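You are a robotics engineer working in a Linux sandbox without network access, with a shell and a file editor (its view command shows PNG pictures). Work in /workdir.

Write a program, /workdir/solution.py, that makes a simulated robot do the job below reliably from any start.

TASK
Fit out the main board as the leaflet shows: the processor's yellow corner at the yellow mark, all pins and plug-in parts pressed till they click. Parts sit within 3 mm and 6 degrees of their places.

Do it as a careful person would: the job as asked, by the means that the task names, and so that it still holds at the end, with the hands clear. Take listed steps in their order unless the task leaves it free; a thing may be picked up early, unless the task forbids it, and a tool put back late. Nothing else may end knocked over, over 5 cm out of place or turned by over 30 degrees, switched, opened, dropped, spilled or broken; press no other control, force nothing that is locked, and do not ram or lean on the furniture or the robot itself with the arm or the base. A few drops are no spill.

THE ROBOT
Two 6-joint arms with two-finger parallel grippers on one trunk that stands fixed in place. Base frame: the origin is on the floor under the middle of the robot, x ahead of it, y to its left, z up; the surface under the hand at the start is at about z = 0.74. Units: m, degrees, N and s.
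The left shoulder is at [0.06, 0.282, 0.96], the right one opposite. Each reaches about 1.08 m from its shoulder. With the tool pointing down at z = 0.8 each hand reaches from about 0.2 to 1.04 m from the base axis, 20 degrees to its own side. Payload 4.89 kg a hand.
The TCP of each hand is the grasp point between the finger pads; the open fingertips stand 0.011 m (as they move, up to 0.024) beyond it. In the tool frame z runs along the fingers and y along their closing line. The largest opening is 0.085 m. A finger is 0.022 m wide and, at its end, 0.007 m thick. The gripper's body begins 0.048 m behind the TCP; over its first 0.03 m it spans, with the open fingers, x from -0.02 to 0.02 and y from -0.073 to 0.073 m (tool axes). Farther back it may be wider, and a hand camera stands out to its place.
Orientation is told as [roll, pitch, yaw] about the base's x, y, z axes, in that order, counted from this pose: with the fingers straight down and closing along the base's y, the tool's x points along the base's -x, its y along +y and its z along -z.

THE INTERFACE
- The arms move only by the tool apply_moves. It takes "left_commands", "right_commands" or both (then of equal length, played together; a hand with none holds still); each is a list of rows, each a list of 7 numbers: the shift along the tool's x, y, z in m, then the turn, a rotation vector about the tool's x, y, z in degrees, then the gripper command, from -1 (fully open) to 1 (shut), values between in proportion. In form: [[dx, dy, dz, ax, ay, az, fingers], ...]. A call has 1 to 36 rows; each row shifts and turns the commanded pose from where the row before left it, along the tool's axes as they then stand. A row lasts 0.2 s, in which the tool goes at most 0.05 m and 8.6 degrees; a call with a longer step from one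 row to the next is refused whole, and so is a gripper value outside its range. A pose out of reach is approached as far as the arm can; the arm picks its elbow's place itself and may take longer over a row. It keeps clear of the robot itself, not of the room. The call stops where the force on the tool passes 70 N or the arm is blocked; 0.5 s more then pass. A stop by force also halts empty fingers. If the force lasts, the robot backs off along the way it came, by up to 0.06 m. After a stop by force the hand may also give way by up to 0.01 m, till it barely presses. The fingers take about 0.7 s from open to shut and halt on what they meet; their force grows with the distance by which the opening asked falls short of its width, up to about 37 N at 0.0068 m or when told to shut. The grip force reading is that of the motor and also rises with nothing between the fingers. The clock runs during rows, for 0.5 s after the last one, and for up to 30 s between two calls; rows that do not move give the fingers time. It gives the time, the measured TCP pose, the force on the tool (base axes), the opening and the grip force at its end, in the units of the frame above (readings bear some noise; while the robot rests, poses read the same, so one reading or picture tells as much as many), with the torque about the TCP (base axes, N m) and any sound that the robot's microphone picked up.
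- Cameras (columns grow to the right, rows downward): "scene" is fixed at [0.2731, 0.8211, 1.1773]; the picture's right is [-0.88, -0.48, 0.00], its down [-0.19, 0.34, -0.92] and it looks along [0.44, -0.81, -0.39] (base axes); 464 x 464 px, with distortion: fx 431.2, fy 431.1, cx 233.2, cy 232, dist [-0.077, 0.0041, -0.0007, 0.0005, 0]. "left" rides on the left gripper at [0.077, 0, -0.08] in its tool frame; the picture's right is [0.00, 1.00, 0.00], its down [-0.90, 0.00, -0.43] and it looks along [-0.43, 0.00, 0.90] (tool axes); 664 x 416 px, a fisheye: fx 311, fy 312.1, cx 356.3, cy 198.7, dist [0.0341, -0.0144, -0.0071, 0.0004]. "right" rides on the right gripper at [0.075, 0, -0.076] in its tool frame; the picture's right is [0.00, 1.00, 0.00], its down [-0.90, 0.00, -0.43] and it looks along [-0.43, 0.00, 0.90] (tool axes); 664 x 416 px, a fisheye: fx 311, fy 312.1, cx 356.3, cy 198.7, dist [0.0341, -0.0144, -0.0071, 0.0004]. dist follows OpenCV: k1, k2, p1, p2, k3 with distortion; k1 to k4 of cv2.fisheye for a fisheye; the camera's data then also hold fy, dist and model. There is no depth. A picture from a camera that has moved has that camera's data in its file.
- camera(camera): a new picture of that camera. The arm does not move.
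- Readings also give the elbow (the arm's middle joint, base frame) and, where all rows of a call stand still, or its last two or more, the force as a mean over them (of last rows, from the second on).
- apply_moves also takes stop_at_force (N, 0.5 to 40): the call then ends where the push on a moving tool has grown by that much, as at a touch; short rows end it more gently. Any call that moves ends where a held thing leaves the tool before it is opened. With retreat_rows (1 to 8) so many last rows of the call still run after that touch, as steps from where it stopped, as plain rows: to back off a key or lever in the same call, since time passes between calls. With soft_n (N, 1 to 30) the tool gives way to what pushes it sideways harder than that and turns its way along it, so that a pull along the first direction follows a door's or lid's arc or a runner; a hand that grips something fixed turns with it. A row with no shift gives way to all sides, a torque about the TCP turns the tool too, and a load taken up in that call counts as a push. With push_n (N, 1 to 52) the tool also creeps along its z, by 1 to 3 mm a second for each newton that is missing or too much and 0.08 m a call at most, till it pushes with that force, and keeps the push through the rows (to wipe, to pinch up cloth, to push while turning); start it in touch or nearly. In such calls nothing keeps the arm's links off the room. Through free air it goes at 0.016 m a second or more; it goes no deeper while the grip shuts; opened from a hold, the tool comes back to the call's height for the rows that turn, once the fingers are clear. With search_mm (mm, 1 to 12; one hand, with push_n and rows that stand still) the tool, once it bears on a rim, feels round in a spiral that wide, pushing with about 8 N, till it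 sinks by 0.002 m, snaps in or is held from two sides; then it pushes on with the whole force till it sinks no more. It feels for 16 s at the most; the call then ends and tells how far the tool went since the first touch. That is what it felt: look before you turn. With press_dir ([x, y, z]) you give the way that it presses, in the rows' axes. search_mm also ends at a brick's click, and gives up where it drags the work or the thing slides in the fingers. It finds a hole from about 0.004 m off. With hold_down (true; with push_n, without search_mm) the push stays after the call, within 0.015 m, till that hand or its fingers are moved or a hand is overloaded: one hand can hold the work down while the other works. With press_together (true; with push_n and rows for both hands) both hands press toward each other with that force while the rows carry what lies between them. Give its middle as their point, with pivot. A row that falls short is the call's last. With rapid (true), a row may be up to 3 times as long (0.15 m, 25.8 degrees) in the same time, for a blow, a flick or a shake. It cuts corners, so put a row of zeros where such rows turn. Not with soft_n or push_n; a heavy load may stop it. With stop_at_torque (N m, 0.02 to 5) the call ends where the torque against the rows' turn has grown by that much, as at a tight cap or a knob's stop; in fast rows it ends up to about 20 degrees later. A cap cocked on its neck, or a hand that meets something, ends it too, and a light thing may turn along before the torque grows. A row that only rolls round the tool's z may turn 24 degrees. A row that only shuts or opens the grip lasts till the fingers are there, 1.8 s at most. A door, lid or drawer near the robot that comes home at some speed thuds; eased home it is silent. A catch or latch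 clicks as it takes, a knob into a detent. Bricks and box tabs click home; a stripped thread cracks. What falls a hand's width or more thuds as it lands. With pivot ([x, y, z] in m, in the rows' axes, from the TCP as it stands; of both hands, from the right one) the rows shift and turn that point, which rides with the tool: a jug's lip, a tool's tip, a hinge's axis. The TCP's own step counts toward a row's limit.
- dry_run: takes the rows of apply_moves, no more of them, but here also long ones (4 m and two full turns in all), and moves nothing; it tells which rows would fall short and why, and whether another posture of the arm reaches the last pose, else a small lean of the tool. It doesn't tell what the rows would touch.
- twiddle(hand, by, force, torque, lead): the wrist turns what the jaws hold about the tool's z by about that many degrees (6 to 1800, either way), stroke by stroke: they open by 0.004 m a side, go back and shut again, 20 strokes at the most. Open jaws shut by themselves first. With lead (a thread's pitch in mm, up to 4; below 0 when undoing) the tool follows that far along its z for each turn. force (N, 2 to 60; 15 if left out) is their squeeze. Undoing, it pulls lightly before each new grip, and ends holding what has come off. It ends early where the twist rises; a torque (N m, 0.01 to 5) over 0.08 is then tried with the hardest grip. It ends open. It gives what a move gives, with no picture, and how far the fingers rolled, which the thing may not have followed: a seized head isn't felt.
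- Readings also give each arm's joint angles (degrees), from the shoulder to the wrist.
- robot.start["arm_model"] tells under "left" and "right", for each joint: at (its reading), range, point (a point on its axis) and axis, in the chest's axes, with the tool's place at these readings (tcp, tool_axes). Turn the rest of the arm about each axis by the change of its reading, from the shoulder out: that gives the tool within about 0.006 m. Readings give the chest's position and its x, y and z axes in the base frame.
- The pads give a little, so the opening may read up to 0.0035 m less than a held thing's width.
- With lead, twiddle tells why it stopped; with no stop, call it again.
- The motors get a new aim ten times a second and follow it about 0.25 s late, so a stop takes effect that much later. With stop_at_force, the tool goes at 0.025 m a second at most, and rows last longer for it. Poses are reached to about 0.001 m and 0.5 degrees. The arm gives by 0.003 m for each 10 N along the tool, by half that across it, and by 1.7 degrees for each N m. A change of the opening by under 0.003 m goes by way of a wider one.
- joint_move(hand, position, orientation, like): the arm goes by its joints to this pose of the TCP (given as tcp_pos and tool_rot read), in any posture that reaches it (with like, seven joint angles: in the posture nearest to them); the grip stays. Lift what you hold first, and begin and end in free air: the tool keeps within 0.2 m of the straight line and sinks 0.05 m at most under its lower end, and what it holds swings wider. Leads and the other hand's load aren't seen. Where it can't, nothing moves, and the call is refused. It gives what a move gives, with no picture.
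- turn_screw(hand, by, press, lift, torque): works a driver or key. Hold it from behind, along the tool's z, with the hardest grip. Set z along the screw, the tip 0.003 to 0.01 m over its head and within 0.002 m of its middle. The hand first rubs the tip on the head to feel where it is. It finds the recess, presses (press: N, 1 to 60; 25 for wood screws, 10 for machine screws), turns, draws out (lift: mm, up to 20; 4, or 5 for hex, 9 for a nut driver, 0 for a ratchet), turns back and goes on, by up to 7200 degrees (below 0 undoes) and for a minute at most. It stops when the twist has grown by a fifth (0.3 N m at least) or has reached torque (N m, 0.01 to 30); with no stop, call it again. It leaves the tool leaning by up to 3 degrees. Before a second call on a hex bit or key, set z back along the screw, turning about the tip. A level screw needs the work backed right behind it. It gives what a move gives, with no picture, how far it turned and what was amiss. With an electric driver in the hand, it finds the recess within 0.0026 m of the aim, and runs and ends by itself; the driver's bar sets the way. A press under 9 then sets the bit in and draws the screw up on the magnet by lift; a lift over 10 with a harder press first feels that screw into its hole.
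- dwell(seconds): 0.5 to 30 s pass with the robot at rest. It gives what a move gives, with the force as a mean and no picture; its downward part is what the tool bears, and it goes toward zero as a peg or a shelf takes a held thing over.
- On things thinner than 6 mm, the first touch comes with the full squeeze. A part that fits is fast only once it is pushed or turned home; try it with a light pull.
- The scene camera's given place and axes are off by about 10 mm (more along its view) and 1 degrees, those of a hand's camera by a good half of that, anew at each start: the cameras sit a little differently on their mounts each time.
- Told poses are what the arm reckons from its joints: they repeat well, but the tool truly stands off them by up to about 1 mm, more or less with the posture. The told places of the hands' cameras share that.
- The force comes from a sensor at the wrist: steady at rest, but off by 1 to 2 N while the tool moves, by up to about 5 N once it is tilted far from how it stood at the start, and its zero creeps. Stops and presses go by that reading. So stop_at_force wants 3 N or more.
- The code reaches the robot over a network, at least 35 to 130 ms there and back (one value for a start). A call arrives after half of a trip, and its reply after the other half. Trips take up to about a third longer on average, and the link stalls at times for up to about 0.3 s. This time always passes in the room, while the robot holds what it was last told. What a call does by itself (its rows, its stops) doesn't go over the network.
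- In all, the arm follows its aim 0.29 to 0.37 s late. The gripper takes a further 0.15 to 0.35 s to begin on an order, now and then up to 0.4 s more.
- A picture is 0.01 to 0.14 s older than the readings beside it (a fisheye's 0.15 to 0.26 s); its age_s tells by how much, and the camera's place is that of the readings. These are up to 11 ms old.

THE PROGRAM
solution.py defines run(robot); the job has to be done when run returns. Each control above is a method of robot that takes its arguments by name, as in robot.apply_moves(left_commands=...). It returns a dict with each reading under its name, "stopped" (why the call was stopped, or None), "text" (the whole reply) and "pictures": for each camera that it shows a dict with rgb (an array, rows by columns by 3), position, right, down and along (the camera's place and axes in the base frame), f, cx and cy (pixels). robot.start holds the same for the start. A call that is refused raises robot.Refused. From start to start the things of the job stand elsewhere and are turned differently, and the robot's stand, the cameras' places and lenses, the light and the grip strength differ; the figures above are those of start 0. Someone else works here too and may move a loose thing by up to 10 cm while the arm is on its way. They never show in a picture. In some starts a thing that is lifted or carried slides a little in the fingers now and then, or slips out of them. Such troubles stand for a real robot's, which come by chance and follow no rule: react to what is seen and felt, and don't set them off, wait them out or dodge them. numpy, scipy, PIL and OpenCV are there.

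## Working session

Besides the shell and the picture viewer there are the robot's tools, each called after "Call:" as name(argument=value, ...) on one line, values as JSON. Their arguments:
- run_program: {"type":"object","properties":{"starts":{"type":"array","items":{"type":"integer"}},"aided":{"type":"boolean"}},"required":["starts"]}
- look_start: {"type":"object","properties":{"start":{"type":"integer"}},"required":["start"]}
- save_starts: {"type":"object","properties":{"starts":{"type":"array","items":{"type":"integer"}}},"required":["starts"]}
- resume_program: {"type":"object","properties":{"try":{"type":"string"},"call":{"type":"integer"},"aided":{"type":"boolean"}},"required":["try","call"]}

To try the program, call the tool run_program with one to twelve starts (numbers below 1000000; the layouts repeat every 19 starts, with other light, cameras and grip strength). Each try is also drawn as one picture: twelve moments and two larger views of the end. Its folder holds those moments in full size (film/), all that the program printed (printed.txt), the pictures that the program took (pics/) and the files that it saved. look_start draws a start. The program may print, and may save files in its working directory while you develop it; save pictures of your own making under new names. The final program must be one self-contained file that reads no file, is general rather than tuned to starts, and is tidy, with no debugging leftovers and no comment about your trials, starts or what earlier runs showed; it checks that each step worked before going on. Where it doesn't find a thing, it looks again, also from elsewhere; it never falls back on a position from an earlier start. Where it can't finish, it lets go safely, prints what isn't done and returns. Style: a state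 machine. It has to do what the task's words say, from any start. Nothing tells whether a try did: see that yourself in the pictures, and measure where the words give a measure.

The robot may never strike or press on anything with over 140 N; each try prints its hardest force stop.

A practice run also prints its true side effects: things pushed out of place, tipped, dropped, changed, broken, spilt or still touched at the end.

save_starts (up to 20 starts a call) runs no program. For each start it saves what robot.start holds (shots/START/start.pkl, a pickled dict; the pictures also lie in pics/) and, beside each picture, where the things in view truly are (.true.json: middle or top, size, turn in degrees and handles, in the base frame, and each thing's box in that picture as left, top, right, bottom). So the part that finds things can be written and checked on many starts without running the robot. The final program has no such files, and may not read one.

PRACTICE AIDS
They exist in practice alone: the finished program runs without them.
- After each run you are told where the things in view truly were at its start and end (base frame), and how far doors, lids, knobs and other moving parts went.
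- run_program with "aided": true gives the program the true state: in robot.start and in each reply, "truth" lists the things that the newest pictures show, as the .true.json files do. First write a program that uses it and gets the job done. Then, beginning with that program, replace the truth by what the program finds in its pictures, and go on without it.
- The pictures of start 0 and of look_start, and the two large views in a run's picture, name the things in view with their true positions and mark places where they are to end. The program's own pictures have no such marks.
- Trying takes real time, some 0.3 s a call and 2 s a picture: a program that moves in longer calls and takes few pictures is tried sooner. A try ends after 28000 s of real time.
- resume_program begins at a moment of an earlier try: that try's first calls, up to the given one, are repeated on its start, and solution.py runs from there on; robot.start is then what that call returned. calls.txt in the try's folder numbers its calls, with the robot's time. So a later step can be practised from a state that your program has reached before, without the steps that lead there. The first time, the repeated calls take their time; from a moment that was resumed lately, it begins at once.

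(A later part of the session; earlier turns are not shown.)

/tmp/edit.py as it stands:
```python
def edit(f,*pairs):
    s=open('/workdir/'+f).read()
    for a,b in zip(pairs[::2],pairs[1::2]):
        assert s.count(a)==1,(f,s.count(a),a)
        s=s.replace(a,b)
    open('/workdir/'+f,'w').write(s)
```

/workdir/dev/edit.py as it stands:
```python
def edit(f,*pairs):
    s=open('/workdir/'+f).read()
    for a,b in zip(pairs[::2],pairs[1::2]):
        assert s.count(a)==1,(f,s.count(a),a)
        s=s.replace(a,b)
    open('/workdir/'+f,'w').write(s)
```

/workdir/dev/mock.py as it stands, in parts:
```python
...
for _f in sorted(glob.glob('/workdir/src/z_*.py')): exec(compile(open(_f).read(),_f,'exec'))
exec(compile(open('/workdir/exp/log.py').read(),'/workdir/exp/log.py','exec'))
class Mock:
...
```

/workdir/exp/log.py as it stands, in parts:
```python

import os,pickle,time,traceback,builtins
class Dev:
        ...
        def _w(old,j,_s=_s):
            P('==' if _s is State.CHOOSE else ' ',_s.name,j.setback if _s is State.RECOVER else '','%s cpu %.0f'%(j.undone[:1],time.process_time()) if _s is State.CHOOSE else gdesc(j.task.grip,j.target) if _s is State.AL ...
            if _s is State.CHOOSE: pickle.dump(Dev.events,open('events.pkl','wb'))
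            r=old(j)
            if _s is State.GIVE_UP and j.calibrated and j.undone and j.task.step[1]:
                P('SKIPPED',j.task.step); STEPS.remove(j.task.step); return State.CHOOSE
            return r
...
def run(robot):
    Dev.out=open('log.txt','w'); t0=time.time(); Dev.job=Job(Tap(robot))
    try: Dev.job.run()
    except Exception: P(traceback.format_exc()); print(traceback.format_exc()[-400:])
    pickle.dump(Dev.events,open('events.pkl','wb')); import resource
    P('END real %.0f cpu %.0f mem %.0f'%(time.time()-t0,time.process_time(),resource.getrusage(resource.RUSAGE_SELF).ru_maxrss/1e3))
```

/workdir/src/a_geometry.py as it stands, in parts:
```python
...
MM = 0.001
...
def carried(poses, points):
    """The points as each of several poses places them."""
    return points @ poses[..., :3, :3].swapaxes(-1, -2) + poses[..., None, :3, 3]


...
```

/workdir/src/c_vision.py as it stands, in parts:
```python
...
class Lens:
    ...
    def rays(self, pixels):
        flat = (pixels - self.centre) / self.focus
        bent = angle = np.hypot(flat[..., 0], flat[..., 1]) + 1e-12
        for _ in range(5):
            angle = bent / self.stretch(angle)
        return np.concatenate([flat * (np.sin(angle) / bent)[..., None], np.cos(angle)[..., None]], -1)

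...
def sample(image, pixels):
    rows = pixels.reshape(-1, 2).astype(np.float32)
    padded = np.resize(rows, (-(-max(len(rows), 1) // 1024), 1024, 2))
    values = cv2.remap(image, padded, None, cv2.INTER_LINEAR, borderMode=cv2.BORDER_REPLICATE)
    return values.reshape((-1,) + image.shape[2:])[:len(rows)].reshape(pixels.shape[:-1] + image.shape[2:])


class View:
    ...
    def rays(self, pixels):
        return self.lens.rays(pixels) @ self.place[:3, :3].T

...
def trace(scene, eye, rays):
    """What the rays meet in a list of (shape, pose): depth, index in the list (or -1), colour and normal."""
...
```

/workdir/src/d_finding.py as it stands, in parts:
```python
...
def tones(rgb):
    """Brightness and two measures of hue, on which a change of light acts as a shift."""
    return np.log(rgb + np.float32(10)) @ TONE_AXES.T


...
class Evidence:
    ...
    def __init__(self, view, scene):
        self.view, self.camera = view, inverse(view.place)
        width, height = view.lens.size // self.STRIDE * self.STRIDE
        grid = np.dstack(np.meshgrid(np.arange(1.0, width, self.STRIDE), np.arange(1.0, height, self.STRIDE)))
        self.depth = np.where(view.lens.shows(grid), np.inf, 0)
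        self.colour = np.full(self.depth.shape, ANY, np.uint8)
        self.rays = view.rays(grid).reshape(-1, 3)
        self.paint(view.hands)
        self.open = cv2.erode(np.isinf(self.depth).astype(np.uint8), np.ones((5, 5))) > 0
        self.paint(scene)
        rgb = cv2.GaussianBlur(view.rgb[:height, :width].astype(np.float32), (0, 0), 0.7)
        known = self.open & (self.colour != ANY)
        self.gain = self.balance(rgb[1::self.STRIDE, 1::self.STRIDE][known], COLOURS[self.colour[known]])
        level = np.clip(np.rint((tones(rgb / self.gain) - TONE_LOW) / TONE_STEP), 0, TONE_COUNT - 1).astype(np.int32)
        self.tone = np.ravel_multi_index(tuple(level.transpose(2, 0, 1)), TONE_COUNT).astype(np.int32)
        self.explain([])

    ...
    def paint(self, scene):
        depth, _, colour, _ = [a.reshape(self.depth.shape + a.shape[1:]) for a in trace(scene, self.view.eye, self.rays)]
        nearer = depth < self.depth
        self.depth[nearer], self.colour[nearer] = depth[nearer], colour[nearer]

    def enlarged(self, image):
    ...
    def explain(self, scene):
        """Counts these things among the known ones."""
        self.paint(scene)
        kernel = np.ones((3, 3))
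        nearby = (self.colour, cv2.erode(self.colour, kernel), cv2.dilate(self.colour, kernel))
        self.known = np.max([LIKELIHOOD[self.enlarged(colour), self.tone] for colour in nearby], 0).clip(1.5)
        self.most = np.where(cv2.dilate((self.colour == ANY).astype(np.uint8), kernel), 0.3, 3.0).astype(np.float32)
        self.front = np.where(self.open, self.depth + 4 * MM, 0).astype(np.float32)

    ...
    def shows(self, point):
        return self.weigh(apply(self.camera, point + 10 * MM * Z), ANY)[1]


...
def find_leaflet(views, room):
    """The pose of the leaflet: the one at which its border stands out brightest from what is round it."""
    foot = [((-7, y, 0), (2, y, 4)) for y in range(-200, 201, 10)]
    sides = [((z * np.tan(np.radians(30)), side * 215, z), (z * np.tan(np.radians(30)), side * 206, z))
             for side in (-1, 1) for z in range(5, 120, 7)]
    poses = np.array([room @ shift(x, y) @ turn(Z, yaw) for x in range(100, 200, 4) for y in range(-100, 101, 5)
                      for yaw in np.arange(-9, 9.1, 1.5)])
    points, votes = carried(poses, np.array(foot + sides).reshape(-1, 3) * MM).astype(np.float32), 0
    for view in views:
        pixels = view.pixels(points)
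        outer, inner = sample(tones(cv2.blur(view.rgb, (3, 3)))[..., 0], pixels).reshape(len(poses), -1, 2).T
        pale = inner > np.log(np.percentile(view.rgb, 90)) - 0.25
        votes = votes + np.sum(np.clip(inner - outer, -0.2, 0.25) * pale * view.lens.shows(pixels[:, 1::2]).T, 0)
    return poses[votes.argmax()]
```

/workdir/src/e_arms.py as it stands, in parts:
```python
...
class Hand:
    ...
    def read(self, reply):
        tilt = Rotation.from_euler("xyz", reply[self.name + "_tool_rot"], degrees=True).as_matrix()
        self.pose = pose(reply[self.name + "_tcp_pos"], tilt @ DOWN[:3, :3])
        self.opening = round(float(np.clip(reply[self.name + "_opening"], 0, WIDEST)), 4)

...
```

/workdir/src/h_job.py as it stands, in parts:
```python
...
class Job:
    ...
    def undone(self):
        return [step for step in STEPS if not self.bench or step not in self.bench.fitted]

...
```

```bash
cd /workdir && cat > /tmp/e.py <<'E'
exec(open('/workdir/dev/edit.py').read())
edit('src/d_finding.py',
'''    points, votes = carried(poses, np.array(foot + sides).reshape(-1, 3) * MM).astype(np.float32), 0
    for view in views:
        pixels = view.pixels(points)
        outer, inner = sample(tones(cv2.blur(view.rgb, (3, 3)))[..., 0], pixels).reshape(len(poses), -1, 2).T
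        pale = inner > np.log(np.percentile(view.rgb, 90)) - 0.25
        votes = votes + np.sum(np.clip(inner - outer, -0.2, 0.25) * pale * view.lens.shows(pixels[:, 1::2]).T, 0)
''','''    points, votes = np.array(foot + sides).reshape(-1, 3) * MM, np.zeros(len(poses))
    for view in views:
        light, paper = tones(cv2.blur(view.rgb, (3, 3)))[..., 0], np.log(np.percentile(view.rgb, 90)) - 0.25
        for some in np.array_split(np.arange(len(poses)), 25):
            pixels = view.pixels(carried(poses[some], points))
            outer, inner = sample(light, pixels).reshape(len(some), -1, 2).T
            votes[some] += np.sum(np.clip(inner - outer, -0.2, 0.25) * (inner > paper) * view.lens.shows(pixels[:, 1::2]).T, 0)
''',
'''        depth, _, colour, _ = [a.reshape(self.depth.shape + a.shape[1:]) for a in trace(scene, self.view.eye, self.rays)]
        nearer = depth < self.depth
        self.depth[nearer], self.colour[nearer] = depth[nearer], colour[nearer]
''','''        for rays, depths, colours in zip(*[np.array_split(a, 6) for a in (self.rays, self.depth.ravel(), self.colour.ravel())]):
            depth, _, colour, _ = trace(scene, self.view.eye, rays)
            nearer = depth < depths
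            depths[nearer], colours[nearer] = depth[nearer], colour[nearer]
''',
'self.rays = view.rays(grid).reshape(-1, 3)','self.rays = view.rays(grid).reshape(-1, 3).astype(np.float32)',
'''for colour in nearby], 0).clip(1.5)''','''for colour in nearby], 0).clip(1.5).astype(np.float16)''')
edit('exp/log.py',"'%s cpu %.0f'%(j.undone[:1],time.process_time())","'%s cpu %.0f mem %.0f'%(j.undone[:1],time.process_time(),resource.getrusage(0).ru_maxrss/1e3)","traceback,builtins","traceback,resource","; import resource\n","\n")
E
python3 /tmp/e.py; cat /tmp/m1; grep -E "!!!|RECOVER|END|Trace" runs/mock_start*/log.txt | cut -c1-200 | uniq | head -30; timeout 560 python3 dev/mock.py 5 0 1 2; grep -E "CHOOSE|stock|END|!!!" runs/mock_start5/log.txt | cut -c1-250
```

```text
runs/mock_start1/log.txt:   82.6 #69 !!! COLLISION right BOARD -0.8 4
runs/mock_start8/log.txt:   64.7 #57   RECOVER there is no room to take the sound card 
runs/mock_start8/log.txt:   70.1 #61   RECOVER there is no room to take the sound card 
runs/mock_start8/log.txt:   74.7 #65   RECOVER there is no room to take the sound card 
runs/mock_start8/log.txt:  113.3 #103   RECOVER there is no room to take the sound card 
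runs/mock_start8/log.txt:  119.1 #107   RECOVER there is no room to take the sound card 
runs/mock_start8/log.txt:  124.3 #111   RECOVER there is no room to take the sound card 
runs/mock_start8/log.txt:  130.9 #115   RECOVER there is no room to take the sound card 
runs/mock_start8/log.txt:  166.1 #151   RECOVER there is no room to take the sound card 
runs/mock_start8/log.txt:  171.9 #155   RECOVER there is no room to take the sound card 
runs/mock_start8/log.txt:  176.3 #159   RECOVER there is no room to take the sound card 
runs/mock_start8/log.txt:  182.1 #163   RECOVER there is no room to take the sound card 
runs/mock_start8/log.txt:  215.5 #199   RECOVER there is no room to take the sound card 
runs/mock_start8/log.txt:  220.3 #203   RECOVER there is no room to take the sound card 
runs/mock_start8/log.txt:  225.5 #207   RECOVER there is no room to take the sound card 
runs/mock_start8/log.txt:  229.7 #211   RECOVER there is no room to take the sound card 
runs/mock_start8/log.txt:  448.2 #334 END real 150 cpu 149 mem 392
cooler: the left camera has no free view
cooler: the left camera has no free view
cooler: the left camera has no free view
cooler: the left camera has no free view
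The board is fitted out.
   58.1 #53    stock 16 views; missing [] mounts ['(-2.4 -4.0 -0.7)(0.1 0.3 0.0)', '(-1.6 -2.4 2.3)(0.5 0.0 -0.3)']
   58.1 #53 == CHOOSE  [('processor', (35, 20, 5))] cpu 41 mem 335
   82.8 #69 !!! COLLISION right BOARD -0.7 4
   89.3 #74 == CHOOSE  [('cooler', (35, 20, 9.7))] cpu 50 mem 335
  164.6 #122 == CHOOSE  [('push pin', (-2.5, -17.5, 0.7))] cpu 75 mem 335
  175.3 #131 !!! COLLISION right push pin -0.8 5
  177.2 #132 !!! COLLISION right push pin -1.0 None
  214.6 #155 == CHOOSE  [] cpu 88 mem 335
  244.6 #167 END real 98 cpu 95 mem 335
```

```bash
cd /workdir; wc -l src/*.py exp/log.py dev/*.py; cat src/a_geometry.py src/b_things.py
```

```text
   304 src/a_geometry.py
   303 src/b_things.py
   251 src/c_vision.py
   322 src/d_finding.py
   216 src/e_arms.py
   340 src/f_plans.py
   293 src/g_bench.py
   443 src/h_job.py
    91 exp/log.py
    83 dev/ba.py
    55 dev/base.py
     7 dev/build.py
    30 dev/detect.py
     6 dev/edit.py
    37 dev/fitparts.py
    11 dev/io_.py
   161 dev/lib.py
    57 dev/mock.py
   117 dev/old_arms.py
    23 dev/ortho.py
    30 dev/plans.py
     7 dev/truth.py
  3187 total
"""Fits out the main board as the leaflet shows.

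Lengths are in metres, except in the descriptions of shapes, which are in millimetres.
A pose is a 4 x 4 matrix.
"""
import copy
import enum
import functools
import itertools
import re

import cv2
import numpy as np
from scipy.spatial.transform import Rotation

MM = 0.001
TABLE_Z = 0.74
X, Y, Z = np.eye(3)
RANDOM = np.random.default_rng(0)


# ---------------------------------------------------------------- poses

def unit(v):
    v = np.asarray(v, float)
    return v / (np.linalg.norm(v, axis=-1, keepdims=True) + 1e-12)


def dot(a, b):
    return np.sum(a * b, -1)


def pose(place=(0, 0, 0), axes=np.eye(3)):
    T = np.zeros(np.broadcast_shapes(np.shape(place)[:-1], axes.shape[:-2]) + (4, 4))
    T[..., :3, :3], T[..., :3, 3], T[..., 3, 3] = axes, place, 1
    return T


def shift(x=0.0, y=0.0, z=0.0):
    """A pure shift, given in millimetres."""
    return pose(np.array([x, y, z]) * MM)


def turn(axis, degrees):
    return pose(axes=Rotation.from_rotvec(np.multiply.outer(np.radians(degrees), unit(axis))).as_matrix())


def frame(place, z, y):
    """The pose with this z axis whose y axis is as near to y as can be."""
    x, z = np.broadcast_arrays(unit(np.cross(y, z)), unit(z))
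    return pose(place, np.stack([x, np.cross(z, x), z], -1))


def inverse(T):
    back = T[..., :3, :3].swapaxes(-1, -2)
    return pose(-(back @ T[..., :3, 3:])[..., 0], back)


def apply(T, points):
    return np.asarray(points) @ T[:3, :3].T + T[:3, 3]


def carried(poses, points):
    """The points as each of several poses places them."""
    return points @ poses[..., :3, :3].swapaxes(-1, -2) + poses[..., None, :3, 3]


def twisted(T, twist, centre):
    """T shifted by twist[:3] and turned by the rotation vector twist[3:] about centre."""
    R = Rotation.from_rotvec(twist[3:]).as_matrix()
    return pose(R @ (T[:3, 3] - centre) + centre + twist[:3], R @ T[:3, :3])


def rotation_vector(R):
    return Rotation.from_matrix(R[:3, :3]).as_rotvec()


def angle_between(A, B):
    return np.degrees(np.arccos(np.clip((np.sum(A[..., :3, :3] * B[..., :3, :3], (-1, -2)) - 1) / 2, -1, 1)))


def distance_between(A, B):
    return np.linalg.norm(A[..., :3, 3] - B[..., :3, 3], axis=-1)


def blend(A, B, share):
    twist = np.r_[B[:3, 3] - A[:3, 3], rotation_vector(B @ inverse(A))]
    return twisted(A, twist * share, A[:3, 3])


def lifted(T, height):
    return pose(np.multiply.outer(height, Z)) @ T


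def backed(tool, length):
    """The tool drawn back along its fingers."""
    return tool @ pose(np.multiply.outer(length, -Z))


def thinned(points, step):
    """One point for each cube of this size."""
    return points[np.unique(np.round(points / step), axis=0, return_index=True)[1]]


def heading(v):
    return np.degrees(np.arctan2(v[1], v[0]))


DOWN = turn(Y, 180)


# ---------------------------------------------------------------- shapes

PRISM_AXES = {"z": np.eye(3), "x": np.eye(3)[:, [1, 2, 0]], "y": np.eye(3)[:, [0, 2, 1]]}
MOST_SIDES = 12


class Solid:
    """A convex prism: an outline in the two other coordinates, drawn out along one axis."""

    def __init__(self, outline, span, colour, axis="z", radius=0.0, sharp=True):
        outline = np.asarray(outline, float) * MM
        following = np.roll(outline, -1, 0)
        if np.sum(outline[:, 0] * following[:, 1] - outline[:, 1] * following[:, 0]) < 0:
            outline = outline[::-1]
        self.outline, self.span = outline, np.sort(np.array(span, float)) * MM
        self.colour, self.radius, self.sharp = colour, radius * MM, sharp
        self.place = pose(axes=PRISM_AXES[axis])

    def moved(self, T):
        other = copy.copy(self)
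        other.place = T @ self.place
        return other

    def sides(self):
        start = self.outline
        run = np.roll(start, -1, 0) - start
        return start, run, unit(np.column_stack([run[:, 1], -run[:, 0], np.zeros(len(run))]))

    def corners(self):
        return apply(self.place, np.vstack([np.column_stack([self.outline, np.full(len(self.outline), z)])
                                            for z in self.span]))

    def planes(self):
        """Rows (normal, offset): a point is inside where normal . point <= offset for all."""
        start, _, out = self.sides()
        normals = np.vstack([Z, -Z, out]) @ self.place[:3, :3].T
        offsets = np.r_[self.span[1], -self.span[0], np.sum(out[:, :2] * start, 1)] + normals @ self.place[:3, 3]
        return np.column_stack([normals, offsets])[np.minimum(np.arange(MOST_SIDES + 2), len(offsets) - 1)]

    def rim(self, step):
        """Points round the outline, with the directions along it and out of it."""
        if self.radius:
            count = max(8, int(2 * np.pi * self.radius / step))
            a = np.arange(count) * 2 * np.pi / count
            out = np.column_stack([np.cos(a), np.sin(a), 0 * a])
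            return np.r_[self.outline.mean(0), 0] + out * self.radius, np.cross(Z, out), out
        start, run, out = self.sides()
        counts = np.maximum(1, np.round(np.linalg.norm(run, axis=1) / step)).astype(int)
        side = np.repeat(np.arange(len(run)), counts)
        share = np.concatenate([(np.arange(n) + 0.5) / n for n in counts])
        points = np.column_stack([start[side] + run[side] * share[:, None], 0 * share])
        return points, np.cross(Z, out[side]), out[side]

    def levels(self, step):
        count = int(round(np.ptp(self.span) / step))
        return self.span[0] + (np.arange(count) + 0.5) / max(count, 1) * np.ptp(self.span)

    def edges(self, step):
        """Rows (point, direction, normal of one face, normal of the other) along the sharp edges."""
        points, along, out = self.rim(step)
        rows = [np.stack([points + z * Z, along, out, 0 * out + cap], 1) for z, cap in zip(self.span, (-Z, Z))]
        if not self.radius:
            start, _, out = self.sides()
            corner = np.column_stack([start, np.zeros(len(start))])
            rows += [np.stack([corner + z * Z, 0 * out + Z, out, np.roll(out, 1, 0)], 1) for z in self.levels(step)]
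        rows = np.concatenate(rows) @ self.place[:3, :3].T
        rows[:, 0] += self.place[:3, 3]
        return rows

    def contour(self, eye, step):
        """Points and directions along the two lines that bound a cylinder as seen from eye."""
        middle = self.outline.mean(0)
        towards = apply(inverse(self.place), eye)[:2] - middle
        spread = np.arccos(min(1.0, self.radius / (np.linalg.norm(towards) + 1e-9)))
        angles = np.arctan2(towards[1], towards[0]) + np.array([-spread, spread])
        points = np.array([np.r_[middle + self.radius * np.array([np.cos(a), np.sin(a)]), z]
                           for a in angles for z in self.levels(step)]).reshape(-1, 3)
        return apply(self.place, points), np.tile(self.place[:3, 2], (len(points), 1))

    def skin(self, step):
        """Points spread over the surface, and their normals."""
        rim, _, out = self.rim(step)
        heights = self.levels(step)
        points, normals = [rim + z * Z for z in heights], [out] * len(heights)
        low, size = self.outline.min(0), np.ptp(self.outline, axis=0)
        counts = np.maximum(1, np.round(size / step)).astype(int)
        grid = low + (np.indices(counts).reshape(2, -1).T + 0.5) / counts * size
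        start, _, side = self.sides()
        grid = grid[np.all(grid @ side[:, :2].T <= np.sum(side[:, :2] * start, 1), axis=1)]
        for z, cap in zip(self.span, (-Z, Z)):
            points.append(np.column_stack([grid, np.full(len(grid), z)]))
            normals.append(np.tile(cap, (len(grid), 1)))
        return apply(self.place, np.vstack(points)), np.vstack(normals) @ self.place[:3, :3].T


def block(x, y, z, colour, sharp=True):
    """A box from its three ranges; a single number stands for a width centred on zero."""
    x, y, z = [(-r / 2, r / 2) if np.isscalar(r) else r for r in (x, y, z)]
    return Solid([(x[0], y[0]), (x[1], y[0]), (x[1], y[1]), (x[0], y[1])], z, colour, sharp=sharp)


def rod(centre, diameter, span, colour, axis="z", sharp=True):
    a = np.arange(MOST_SIDES) * 2 * np.pi / MOST_SIDES
    outline = np.array(centre) + np.column_stack([np.cos(a), np.sin(a)]) * diameter / 2
    return Solid(outline, span, colour, axis, diameter / 2, sharp)


def link(a, b, radius, span, colour, axis="z", sharp=False):
    """A flat bar with rounded ends about the points a and b."""
    angles = np.radians(heading(np.subtract(b, a)) + np.linspace(-90, 90, 5))
    arc = np.column_stack([np.cos(angles), np.sin(angles)]) * radius
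    return Solid(np.vstack([b + arc, a - arc]), span, colour, axis, sharp=sharp)


def placed(solids, x=0.0, y=0.0, z=0.0, yaw=0.0):
    return [s.moved(shift(x, y, z) @ turn(Z, yaw)) for s in solids]


class Shape:
    """A union of convex solids that can be drawn, matched to pictures and kept clear of."""

    def __init__(self, solids, step=2.0):
        self.solids, self.step = solids, step * MM
        self.planes = np.array([s.planes() for s in solids])
        corners = [s.corners() for s in solids]
        self.corners = np.vstack(corners)
        self.middles = np.array([c.mean(0) for c in corners])
        self.radii = np.array([np.linalg.norm(c - m, axis=1).max() for c, m in zip(corners, self.middles)])
        self.middle = (self.corners.min(0) + self.corners.max(0)) / 2
        self.radius = np.linalg.norm(self.corners - self.middle, axis=1).max()
        self.colours = np.array([COLOUR_INDEX[s.colour] for s in solids])

    def edges(self):
        rows = np.concatenate([s.edges(self.step) for s in self.solids if s.sharp] + [np.zeros((0, 4, 3))])
        return rows[self.clearance(rows[:, 0], MM) > -0.1 * MM]

    def skin(self):
        """Points on the outside in no order, with their normals and colours."""
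        samples = [s.skin(self.step * 1.25) for s in self.solids]
        points, normals = [np.vstack(column) for column in zip(*samples)]
        owner = np.repeat(np.arange(len(samples)), [len(p) for p, _ in samples])
        for distance in (0.2, 2, 4):
            bare = self.clearance(points + normals * distance * MM, MM) > 0
            points, normals, owner = points[bare], normals[bare], owner[bare]
        order = np.random.default_rng(0).permutation(len(points))
        return points[order], normals[order], self.colours[owner[order]]

    def tips(self):
        """The corners that stand out farthest."""
        directions = np.random.default_rng(0).normal(size=(3, 200))
        return self.corners[np.unique((self.corners @ directions).argmax(0))]

    def cloud(self):
        """Points that fence the shape in."""
        points = np.vstack([self.skin[0]] + [s.edges(self.step * 1.25)[:, 0] for s in self.solids])
        return np.vstack([self.corners, thinned(points, self.step)])

    def clearance(self, points, reach=0.02):
        """How far each point is outside, up to reach; below zero it is inside."""
        result = np.full(len(points), reach)
        for planes, middle, radius in zip(self.planes, self.middles, self.radii):
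            near = np.nonzero(np.sum((points - middle) ** 2, 1) < (radius + reach) ** 2)[0]
            if len(near):
                result[near] = np.minimum(result[near], (points[near] @ planes[:, :3].T - planes[:, 3]).max(1))
        return result

    def cast(self, eye, rays):
        """For each ray from eye: how far it goes, the solid that it hits (or -1) and the normal there."""
        to_middle = self.middles - eye
        ahead = rays @ to_middle.T
        ray, solid = np.nonzero(np.sum(to_middle ** 2, 1) - np.maximum(ahead, 0) ** 2 < self.radii ** 2)
        gap = (self.planes[..., 3] - self.planes[..., :3] @ eye)[solid]
        rate = np.einsum("pfk,pk->pf", self.planes[solid, :, :3], rays[ray])
        crossing = gap / np.where(np.abs(rate) < 1e-9, 1e-9, rate)
        entering = np.where(rate <= -1e-9, crossing, -np.inf)
        enter, leave = entering.max(1), np.where(rate > -1e-9, crossing, np.inf).min(1)
        hits = np.nonzero((enter < leave) & (enter > 0))[0]
        hits = hits[np.argsort(-enter[hits])]
        depth, owner, normal = np.full(len(rays), np.inf), np.full(len(rays), -1), np.zeros((len(rays), 3))
        depth[ray[hits]], owner[ray[hits]] = enter[hits], solid[hits]
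        normal[ray[hits]] = self.planes[solid[hits], entering[hits].argmax(1), :3]
        return depth, owner, normal

    def outline_from(self, eye):
        """Points and directions along all edges that face eye."""
        point, along, one, other = self.edges.transpose(1, 0, 2)
        facing = (np.sum((eye - point) * one, 1) > 0) | (np.sum((eye - point) * other, 1) > 0)
        rows = [(point[facing], along[facing])] + [s.contour(eye, self.step) for s in self.solids if s.radius and s.sharp]
        return [np.vstack(column) for column in zip(*rows)]


# ---------------------------------------------------------------- what the things look like

PALETTE = {
    "black": (39, 37, 35), "dark": (15, 15, 15), "white": (168, 165, 152), "silver": (135, 130, 124),
    "grey": (84, 84, 84), "frame": (48, 49, 48), "green": (41, 75, 50), "blue": (51, 68, 113),
    "gold": (130, 95, 30), "yellow": (155, 128, 36), "red": (135, 45, 42), "orange": (135, 75, 32),
    "teal": (47, 98, 94), "purple": (86, 57, 109), "pad": (108, 108, 106), "rubber": (33, 33, 32),
    "slate": (62, 61, 58), "brass": (70, 48, 18), "pink": (150, 80, 100), "lime": (75, 110, 45), "sky": (55, 95, 130), "any": (110, 110, 110),
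    "table": (170, 168, 150), "blue mat": (63, 82, 105), "green mat": (60, 81, 66), "grey mat": (118, 123, 116),
}
# How much brighter and how much darker a surface may look, as natural logarithms.
SHADING = {"silver": (0.3, 0.6), "gold": (0.35, 0.6), "slate": (0.4, 0.3), "brass": (0.4, 0.35), "black": (0.35, 0.5), "white": (0.2, 0.35), "grey": (0.15, 0.4),
           "table": (0.12, 0.35), "blue mat": (0.15, 0.4), "green mat": (0.12, 0.4), "grey mat": (0.15, 0.4)}
COLOURS = np.array(list(PALETTE.values()), float)
COLOUR_INDEX = {name: index for index, name in enumerate(PALETTE)}
PAINT = 0.05


def finger_reach(opening):
    """How far the fingertips stand beyond the TCP."""
    return (np.sqrt(57.5 ** 2 - (opening / MM / 2 - 5.7) ** 2) - 33.0) * MM


@functools.lru_cache(maxsize=64)
def hand_shape(opening):
    """The gripper with its camera and wrist, in the tool frame."""
< truncated lines 357-381 >
...0) + body + camera)


def socket(name, colour=None):
    length, width, top, own_colour, hole = SOCKETS[name]
    return [block(length, width, (0, top), colour or own_colour), block(*hole, (top, top + PAINT), "dark", False)]


def fence(length, width, top, colour, wall=1.4):
    half = [block(length, (width / 2 - wall, width / 2), (0, top), colour),
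            block((length / 2 - wall, length / 2), width - 2 * wall, (0, top), colour)]
    return half + placed(half, yaw=180)


SOCKETS = {
    "buzzer": (15.2, 9.1, 8.2, "white", (10, 4.5)), "switch": (18.2, 10.5, 8.2, "red", (13, 6)),
    "coin cell": (24.8, 8, 10.3, "black", (20, 3)), "boot stick": (13.8, 7.5, 7.6, "silver", (9, 3)),
    "disk module": (19.3, 7.5, 7.1, "orange", (14, 2.5)), "security module": (21.2, 7.5, 7.1, "teal", (15, 2.5)),
    "memory card": (138.4, 6.6, 6, "blue", (133, 2)), "sound card": (6.7, 85.2, 9.3, "white", (2, 81)),
    "network card": (6.3, 26, 8.8, "black", (2, 21)),
}

# The leaflet's steps in their order: the part and where its foot ends up on the board.
STEPS = [
    ("processor", (35, 20, 5)), ("cooler", (35, 20, 9.7)),
    ("push pin", (-2.5, -17.5, 0.7)), ("push pin", (72.5, 57.5, 0.7)),
    ("push pin", (72.5, -17.5, 0.7)), ("push pin", (-2.5, 57.5, 0.7)),
    ("narrow heat sink", (100, 22, 1.7)), ("square heat sink", (-57, -17, 1.7)),
    ("switch", (-61, -52, 0.8)), ("buzzer", (-27, 58, 1.0)), ("coin cell", (-99, -20, 0.6)),
    ("disk module", (-97, -79, 0.7)), ("boot stick", (-99, -47, 0.7)), ("security module", (-59, -79, 0.7)),
    ("memory card", (35, -50, 0.9)), ("memory card", (35, -74, 0.9)),
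    ("sound card", (-102, 38, 0.7)), ("network card", (-64, 66, 0.7)),
]


def board_shape():
    """The bare board; z counts from the top of its sheet."""
    solids = [block(244, 206, (-19.6, -13), "frame", False), block((-112, 110), 184, (-13, -1.6), "frame", False),
              block((-115.5, 113.5), 191, (-1.6, 0), "green")]
    solids += [rod((x, y), 5.3, (0, 2), "silver") for x in (-111, 109) for y in (-91, 91)]
    capacitors = [(11 + 9.5 * i, 68) for i in range(6)] + [(81, 2 + 9 * i) for i in range(5)] \
        + [(-26, 10 + 10 * i) for i in range(3)]
    for centre in capacitors:
        solids += [rod(centre, 6, (0, 7.2), "black", sharp=False), rod(centre, 5.4, (7.2, 7.2 + PAINT), "silver")]
    for x, top, colour in (((-31, -15), 16, "silver"), ((-7, 24), 13, "blue"), ((33, 49), 16, "silver"),
                           ((57, 75), 18, "silver"), ((83, 97), 14, "purple")):
        solids += [block(x, (79, 97), (0, top), colour)]
    solids += placed([block(52, 9, (0, 8), "white")], 37, -89.7)
    solids += placed([block(44.5, 44.5, (0, 5), "white"), block(32, 32, (5, 5 + PAINT), "gold")], 35, 20)
    corner = [block((12, 22.2), (19.8, 22.2), (5, 8), "white"), block((19.8, 22.2), (12, 19.8), (5, 8), "white"),
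              rod((37.5, 37.5), 12.2, (0, 9.5), "black"), rod((37.5, 37.5), 4.8, (9.5, 9.5 + PAINT), "dark"),
              block((59.6, 62.4), 6, (0, 15), "black").moved(turn(Z, 45))]
    for yaw in (0, 90, 180, 270):
        solids += placed(corner, 35, 20, yaw=yaw)
    solids += placed(fence(18.8, 55, 4.6, "black") + [block(16, 52, (0, 1.5), "black", False)], 100, 22)
    solids += placed(fence(33, 33, 4.6, "black") + [block(30, 30, (0, 1.5), "black", False)], -57, -17)
    for name, (x, y, _) in STEPS:
        if name in SOCKETS:
            solids += placed(socket(name), x, y)
    return Shape(solids, 3.0)


def tray_shape(holders, extras):
    """A tray with its holders; z counts from the top of its plate."""
    solids = [s for name, (x, y, _), yaw in holders if name in SOCKETS for s in placed(socket(name, "grey"), x, y, yaw=yaw)]
    return Shape([block(150, 240, (-4, 0), "grey")] + solids + extras, 3.0)


def room_shape():
    """The bench with its mats and the other people's work; the origin is the middle of the blue mat."""
    solids = [block((-470, 450), 2400, (-30, 0), "table", False), block(334, 640, (0, 0.2), "blue mat"),
              block(334, (335, 900), (0, 0.2), "green mat"), block(334, (-1000, -335), (0, 0.2), "grey mat"),
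              block((-116, 16), (515, 625), (0, 25), "any", False), block((-146, 124), (-452, -368), (0, 14), "any", False),
              block((-132, 116), (-452, -384), (14, 40), "any", False),
              block((-100, 135), (-900, -485), (0, 75), "any", False)]
    key_caps = [(x, y) for x in (-122, -72, -22) for y in (372, 422, 472)] + [(43, 382), (43, 402), (34, 468), (52, 470)]
    solids += [rod(centre, 27, (0, 13), "any", sharp=False) for centre in key_caps]
    solids += [Solid([(170, 0), (330, 0), (330, 275)], span, "any", "y", sharp=False) for span in ((340, 700), (-800, -400))]
    return Shape(solids, 12.0)


def leaflet_shape():
    """The leaflet on its stand; the origin is the middle of its foot."""
    sheet = [block((0, 3), 420, (0, 297), "white"), block((-PAINT, 0), 390, (18, 285), "any", False)]
    return Shape([s.moved(turn(Y, 30)) for s in sheet], 8.0)


# Where the parts are kept on each tray: the part, the place of its foot and its turn.
HOLDERS = [
    [("switch", (-50, -97, 1.5), 0), ("buzzer", (0, -97, 1.5), 0), ("coin cell", (50, -97, 1.5), 0),
     ("disk module", (-50, -52, 1.5), 0), ("security module", (0, -52, 1.5), 0), ("boot stick", (50, -52, 1.5), 0),
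     ("network card", (9, 49, 1.5), -90), ("sound card", (-7, 100, 1.5), -90)],
    [("memory card", (-0.5, -94.5, 1.5), 0), ("memory card", (-0.5, -59.5, 1.5), 0), ("processor", (-52.3, 67.5, 13), 90)]
    + [("push pin", (x, -17.5, 1), 0) for x in (-57, -19, 19, 57)],
]
TRAYS = [
    tray_shape(HOLDERS[0], placed(fence(55, 18.8, 4.6, "grey"), -30, -5) + placed(fence(33, 33, 4.6, "grey"), 40, -5)),
    tray_shape(HOLDERS[1], placed([block(22, 22, (0, 13), "grey", False)], -52.3, 67.5)
               + [s for x in (-57, -19, 19, 57) for s in (rod((x, -17.5), 13.5, (0, 12), "grey"),
                                                          rod((x, -17.5), 4.8, (12, 12 + PAINT), "dark"))]),
]
BOARD, ROOM, LEAFLET = board_shape(), room_shape(), leaflet_shape()
MATS = Shape(ROOM.solids[1:4], 8.0)
BOARD_Z = TABLE_Z + 19.6 * MM


def bevelled(length, width, span, bevel, colour):
    x, y = length / 2, width / 2
    half = [(x, bevel - y), (x, y - bevel), (x - bevel, y), (bevel - x, y)]
    return Solid(half + [(-a, -b) for a, b in half], span, colour)


def finned(length, width, top, counts, colour, shade):
    """A block of square fins: they stand in each other's shade, and only their tops are bright."""
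    xs, ys = [np.linspace(1.2 - size / 2, size / 2 - 1.2, n) for size, n in zip((length, width), counts)]
    cap = block(2.4, 2.4, (top, top + PAINT), colour)
    return [block(length, width, (0, top), shade)] + [cap.moved(shift(x, y)) for x in xs for y in ys]


def processor_shape():
    sheet = [(-18.75, -14), (-14, -18.75), (18.75, -18.75), (18.75, 18.75), (-18.75, 18.75)]
    return Shape([Solid(sheet, (0, 1.5), "green"), block(30.6, 30.6, (1.5, 4.7), "silver"),
                  Solid([(-15.3, -15.3), (-7, -15.3), (-15.3, -7)], (4.7, 4.7 + PAINT), "yellow")])


def cooler_shape():
    leg = [block((30, 49), 8, (0, 4), "silver"), rod((53.03, 0), 12, (0, 4), "silver"),
           rod((53.03, 0), 5.5, (4, 4 + PAINT), "dark")]
    return Shape(finned(50, 50, 34, (10, 10), "silver", "slate") + [s for k in range(4) for s in placed(leg, yaw=45 + 90 * k)])


def pin_shape():
    return Shape([rod((0, 0), 2.6, (0, 1.8), "white", sharp=False), rod((0, 0), 4.2, (1.8, 12.8), "white"),
                  rod((0, 0), 8.8, (12.8, 26.6), "white"), rod((0, 0), 12.6, (26.6, 42), "black")], 1.5)


def module_shape(colour, width, height, tab, notch, label):
    return Shape([block(width, 6.4, (7, height), colour), block((-tab / 2, notch - 1), 2.4, (0, 7), colour),
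                  block((notch + 1, tab / 2), 2.4, (0, 7), colour),
                  block(width - 4, (-3.2 - PAINT, -3.2), label, "white")], 1.5)


def memory_shape():
    solids = [block(133, 1.3, (5.3, 31), "green"), block((-66.5, -13), 1.3, (0, 5.3), "green"),
              block((-11, 66.5), 1.3, (0, 5.3), "green")]
    solids += [block(x, 1.3 + 2 * PAINT, (0.9, 4.3), "gold") for x in ((-66, -15), (-10, 66))]
    solids += [block(11.3, 3.5, (12.6, 26.2), "black").moved(shift(15.8 * (k - 3.5))) for k in range(8)]
    return Shape(solids + [block((-58.1, -17.7), (-1.75 - PAINT, -1.75), (13.2, 25.5), "white")], 3.0)


def card_shape(colour, first, last, tab, notch, shoulder, jacks):
    solids = [block(1.6, (first, last), (shoulder, 56), colour), block(1.6, (-tab / 2, notch - 1), (0, shoulder), colour),
              block(1.6, (notch + 1, tab / 2), (0, shoulder), colour),
              block((-2, 16), (last + 0.1, last + 0.9), (11.5, 64), "silver")]
    solids += [block(1.6 + 2 * PAINT, y, (0.7, 3.8), "gold") for y in ((1 - tab / 2, notch - 2), (notch + 2, tab / 2 - 1))]
    chips = [((11.7, 25.5), (29.7, 43.5)), ((31.4, 36.9), (34, 43)), ((31, 39.4), (21.3, 26.3))]
    solids += [block((0.8, 2.3), np.add(y, first), z, "black") for y, z in chips]
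    solids += [rod((first + 8.2 + 8 * k, 17.3), 4.4, (0.8, 6.4), "silver", "x") for k in range(3)]
    return Shape(solids + [block((0.8, top), (last - depth, last), z, shade) for top, depth, z, shade in jacks], 3.0)


class Kind:
    """A sort of thing.

    turns: how many turns about its z axis look and fit the same.
    rests: the axes that often, then those that seldom point up when it lies about; capitals are negative axes.
    entry: how many mm its foot sinks into its place on the board.
    push: the force in N that surely makes it click, or 0 where it is only laid down.
    slips: the moves after which it still looks much the same.
    pivot: the middle of its one striking piece, if the rest may point any way unnoticed.
    closings: the lines along which the fingers may squeeze it.
    inside: how many mm above its seat its foot is past all rims, if that is not just under the entry.
    button: the width in mm of a button on top, which is not to be pressed.
    """

    def __init__(self, name, shape, turns=1, rests="z", entry=0.0, push=20.0, slips=(), pivot=None, closings=(X, Y, Z),
                 inside=None, button=0.0):
        self.name, self.shape, self.entry, self.push, self.button = name, shape, entry * MM, push, button * MM
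        self.flat, self.slips, self.pivot, self.closings = rests == "z", slips, pivot, closings
        self.inside = (inside or entry - 1.8) * MM
        self.card = name.endswith("card")
        self.allowance = max(self.entry - 4 * MM, 0) if push else 5.5 * MM
        self.twins = turn(Z, np.arange(turns) * 360 / turns)
        ups = {"x": turn(Y, -90), "X": turn(Y, 90), "y": turn(X, 90), "Y": turn(X, -90), "z": np.eye(4), "Z": turn(X, 180)}
        self.rests = [np.array([ups[letter] for letter in group]) for group in rests.split()]

    def skin(self):
        """The surface that can come into view: points, normals and colours."""
        points, normals, colours = [column[:4000] for column in self.shape.skin]
        if self.flat:
            rays = points + normals * MM - 10 * Z
            bare = self.shape.cast(10 * Z, unit(rays))[0] > np.linalg.norm(rays, axis=1)
            points, normals, colours = points[bare], normals[bare], colours[bare]
        return points.astype(np.float32), normals.astype(np.float32), colours

    def bulk(self):
        """The shape without its small details."""
        return Shape([s for s, radius in zip(self.shape.solids, self.shape.radii) if radius > 2 * MM], self.shape.step / MM)

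    def odd(self, poses):
        """Whether each pose is one that the thing seldom rests in."""
        ups = (self.rests[0][:, None] @ self.twins)[..., 2, :3].reshape(-1, 3)
        return (poses[..., 2, :3] @ ups.T).max(-1) < 0.85

    def turn_between(self, A, poses):
        """By how many degrees each pose is turned from A or from the nearest of its twins."""
        traces = np.einsum("tij,...ij->...t", (A @ self.twins)[:, :3, :3], poses[..., :3, :3]).max(-1)
        return np.degrees(np.arccos(np.clip((traces - 1) / 2, -1, 1)))


def fin_slips(pitch, height):
    """The shifts and tilts that bring the tops of the fins onto their neighbours."""
    ways = (X, -X, Y, -Y)
    return [turn(way, np.degrees(pitch / height)) for way in ways] + [shift(*way * pitch) for way in ways]


HALF_TURN = [turn(Z, 180)]
SOUND_JACKS = [(13, 16, (15 + 12.3 * k, 26 + 12.3 * k), shade) for k, shade in enumerate(("pink", "lime", "sky"))]
PARTS = {kind.name: kind for kind in [
    Kind("sound card", card_shape("red", -41, 57, 80, 24, 9, SOUND_JACKS), 1, "zxX yZ", 8.6),
    Kind("network card", card_shape("blue", -45, 29, 20, 4.5, 9, [(13, 16, (16, 34.3), "silver")]), 1, "zxX YZ", 8.1),
    Kind("memory card", memory_shape(), 1, "z yY", 5.1, slips=HALF_TURN),
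    Kind("processor", processor_shape(), 1, "z Z", 3, 0, turn(Z, [90, 180, 270]), closings=(X, Y), inside=6.5),
    Kind("boot stick", Shape([block(9, 2.6, (0, 7), "silver"), bevelled(16, 8, (7, 40), 1.2, "yellow")], 1.5),
         2, "zy xZ", 6.9),
    Kind("disk module", module_shape("purple", 24, 40, 14, 3, (25.5, 35)), 1, "zyY xX", 6.4, slips=HALF_TURN),
    Kind("security module", module_shape("teal", 20, 28, 16, -3, (14.5, 24)), 1, "zyY xX", 6.4, slips=HALF_TURN),
    Kind("narrow heat sink", Shape(finned(14, 50, 22, (3, 10), "gold", "brass")), 2, "z xZ", 2.9, slips=fin_slips(5.5, 22)),
    Kind("square heat sink", Shape(finned(28, 28, 20, (6, 6), "gold", "brass")), 4, "z xZ", 2.9, slips=fin_slips(5.1, 20),
         closings=(X, Z)),
    Kind("switch", Shape([block(12.9, 5.2, (0, 8), "black"), block(19.6, 13.8, (8, 21.6), "red"),
                          rod((0, 0), 9, (21.6, 23.5), "silver")], 1.5), 2, "zxy Z", 7.4, closings=(X, Y), button=9),
    Kind("cooler", cooler_shape(), 4, "z Zx", 5.3, 0, fin_slips(5.3, 34), closings=(X,)),
    Kind("push pin", pin_shape(), 12, "zx Z", 13, 30, pivot=34.3 * Z, closings=(X, Z), inside=6.2),
    Kind("coin cell", Shape([rod((0, 10), 20, (-1.6, 1.6), "silver", "y")], 1.5), 2, "zy", 9.7),
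    Kind("buzzer", Shape([block(10, 4, (0, 8), "black"), rod((0, 0), 13.6, (8, 21.3), "black"),
                          rod((0, 0), 3, (21.3, 21.3 + PAINT), "silver")], 1.5), 2, "zxy Z", 7.2,
         slips=turn(Z, [20, -20, 45, 90, -45]), closings=turn(Z, np.arange(0, 180, 30))[:, :3, 0]),
]}


def stocked(carrier, load):
    """The board or a tray as it looks with a list of (shape, pose) on it."""
    return Kind("carrier", Shape(carrier.solids + [s.moved(T) for shape, T in load for s in shape.solids], 3.0), slips=HALF_TURN)


# The parts that tell the two trays apart at first sight.
TRAY_MARKS = [[(PARTS[name].shape, shift(*place) @ turn(Z, yaw)) for name, place, yaw in holders]
              for holders in (HOLDERS[0][2:6], HOLDERS[1][:3])]
```

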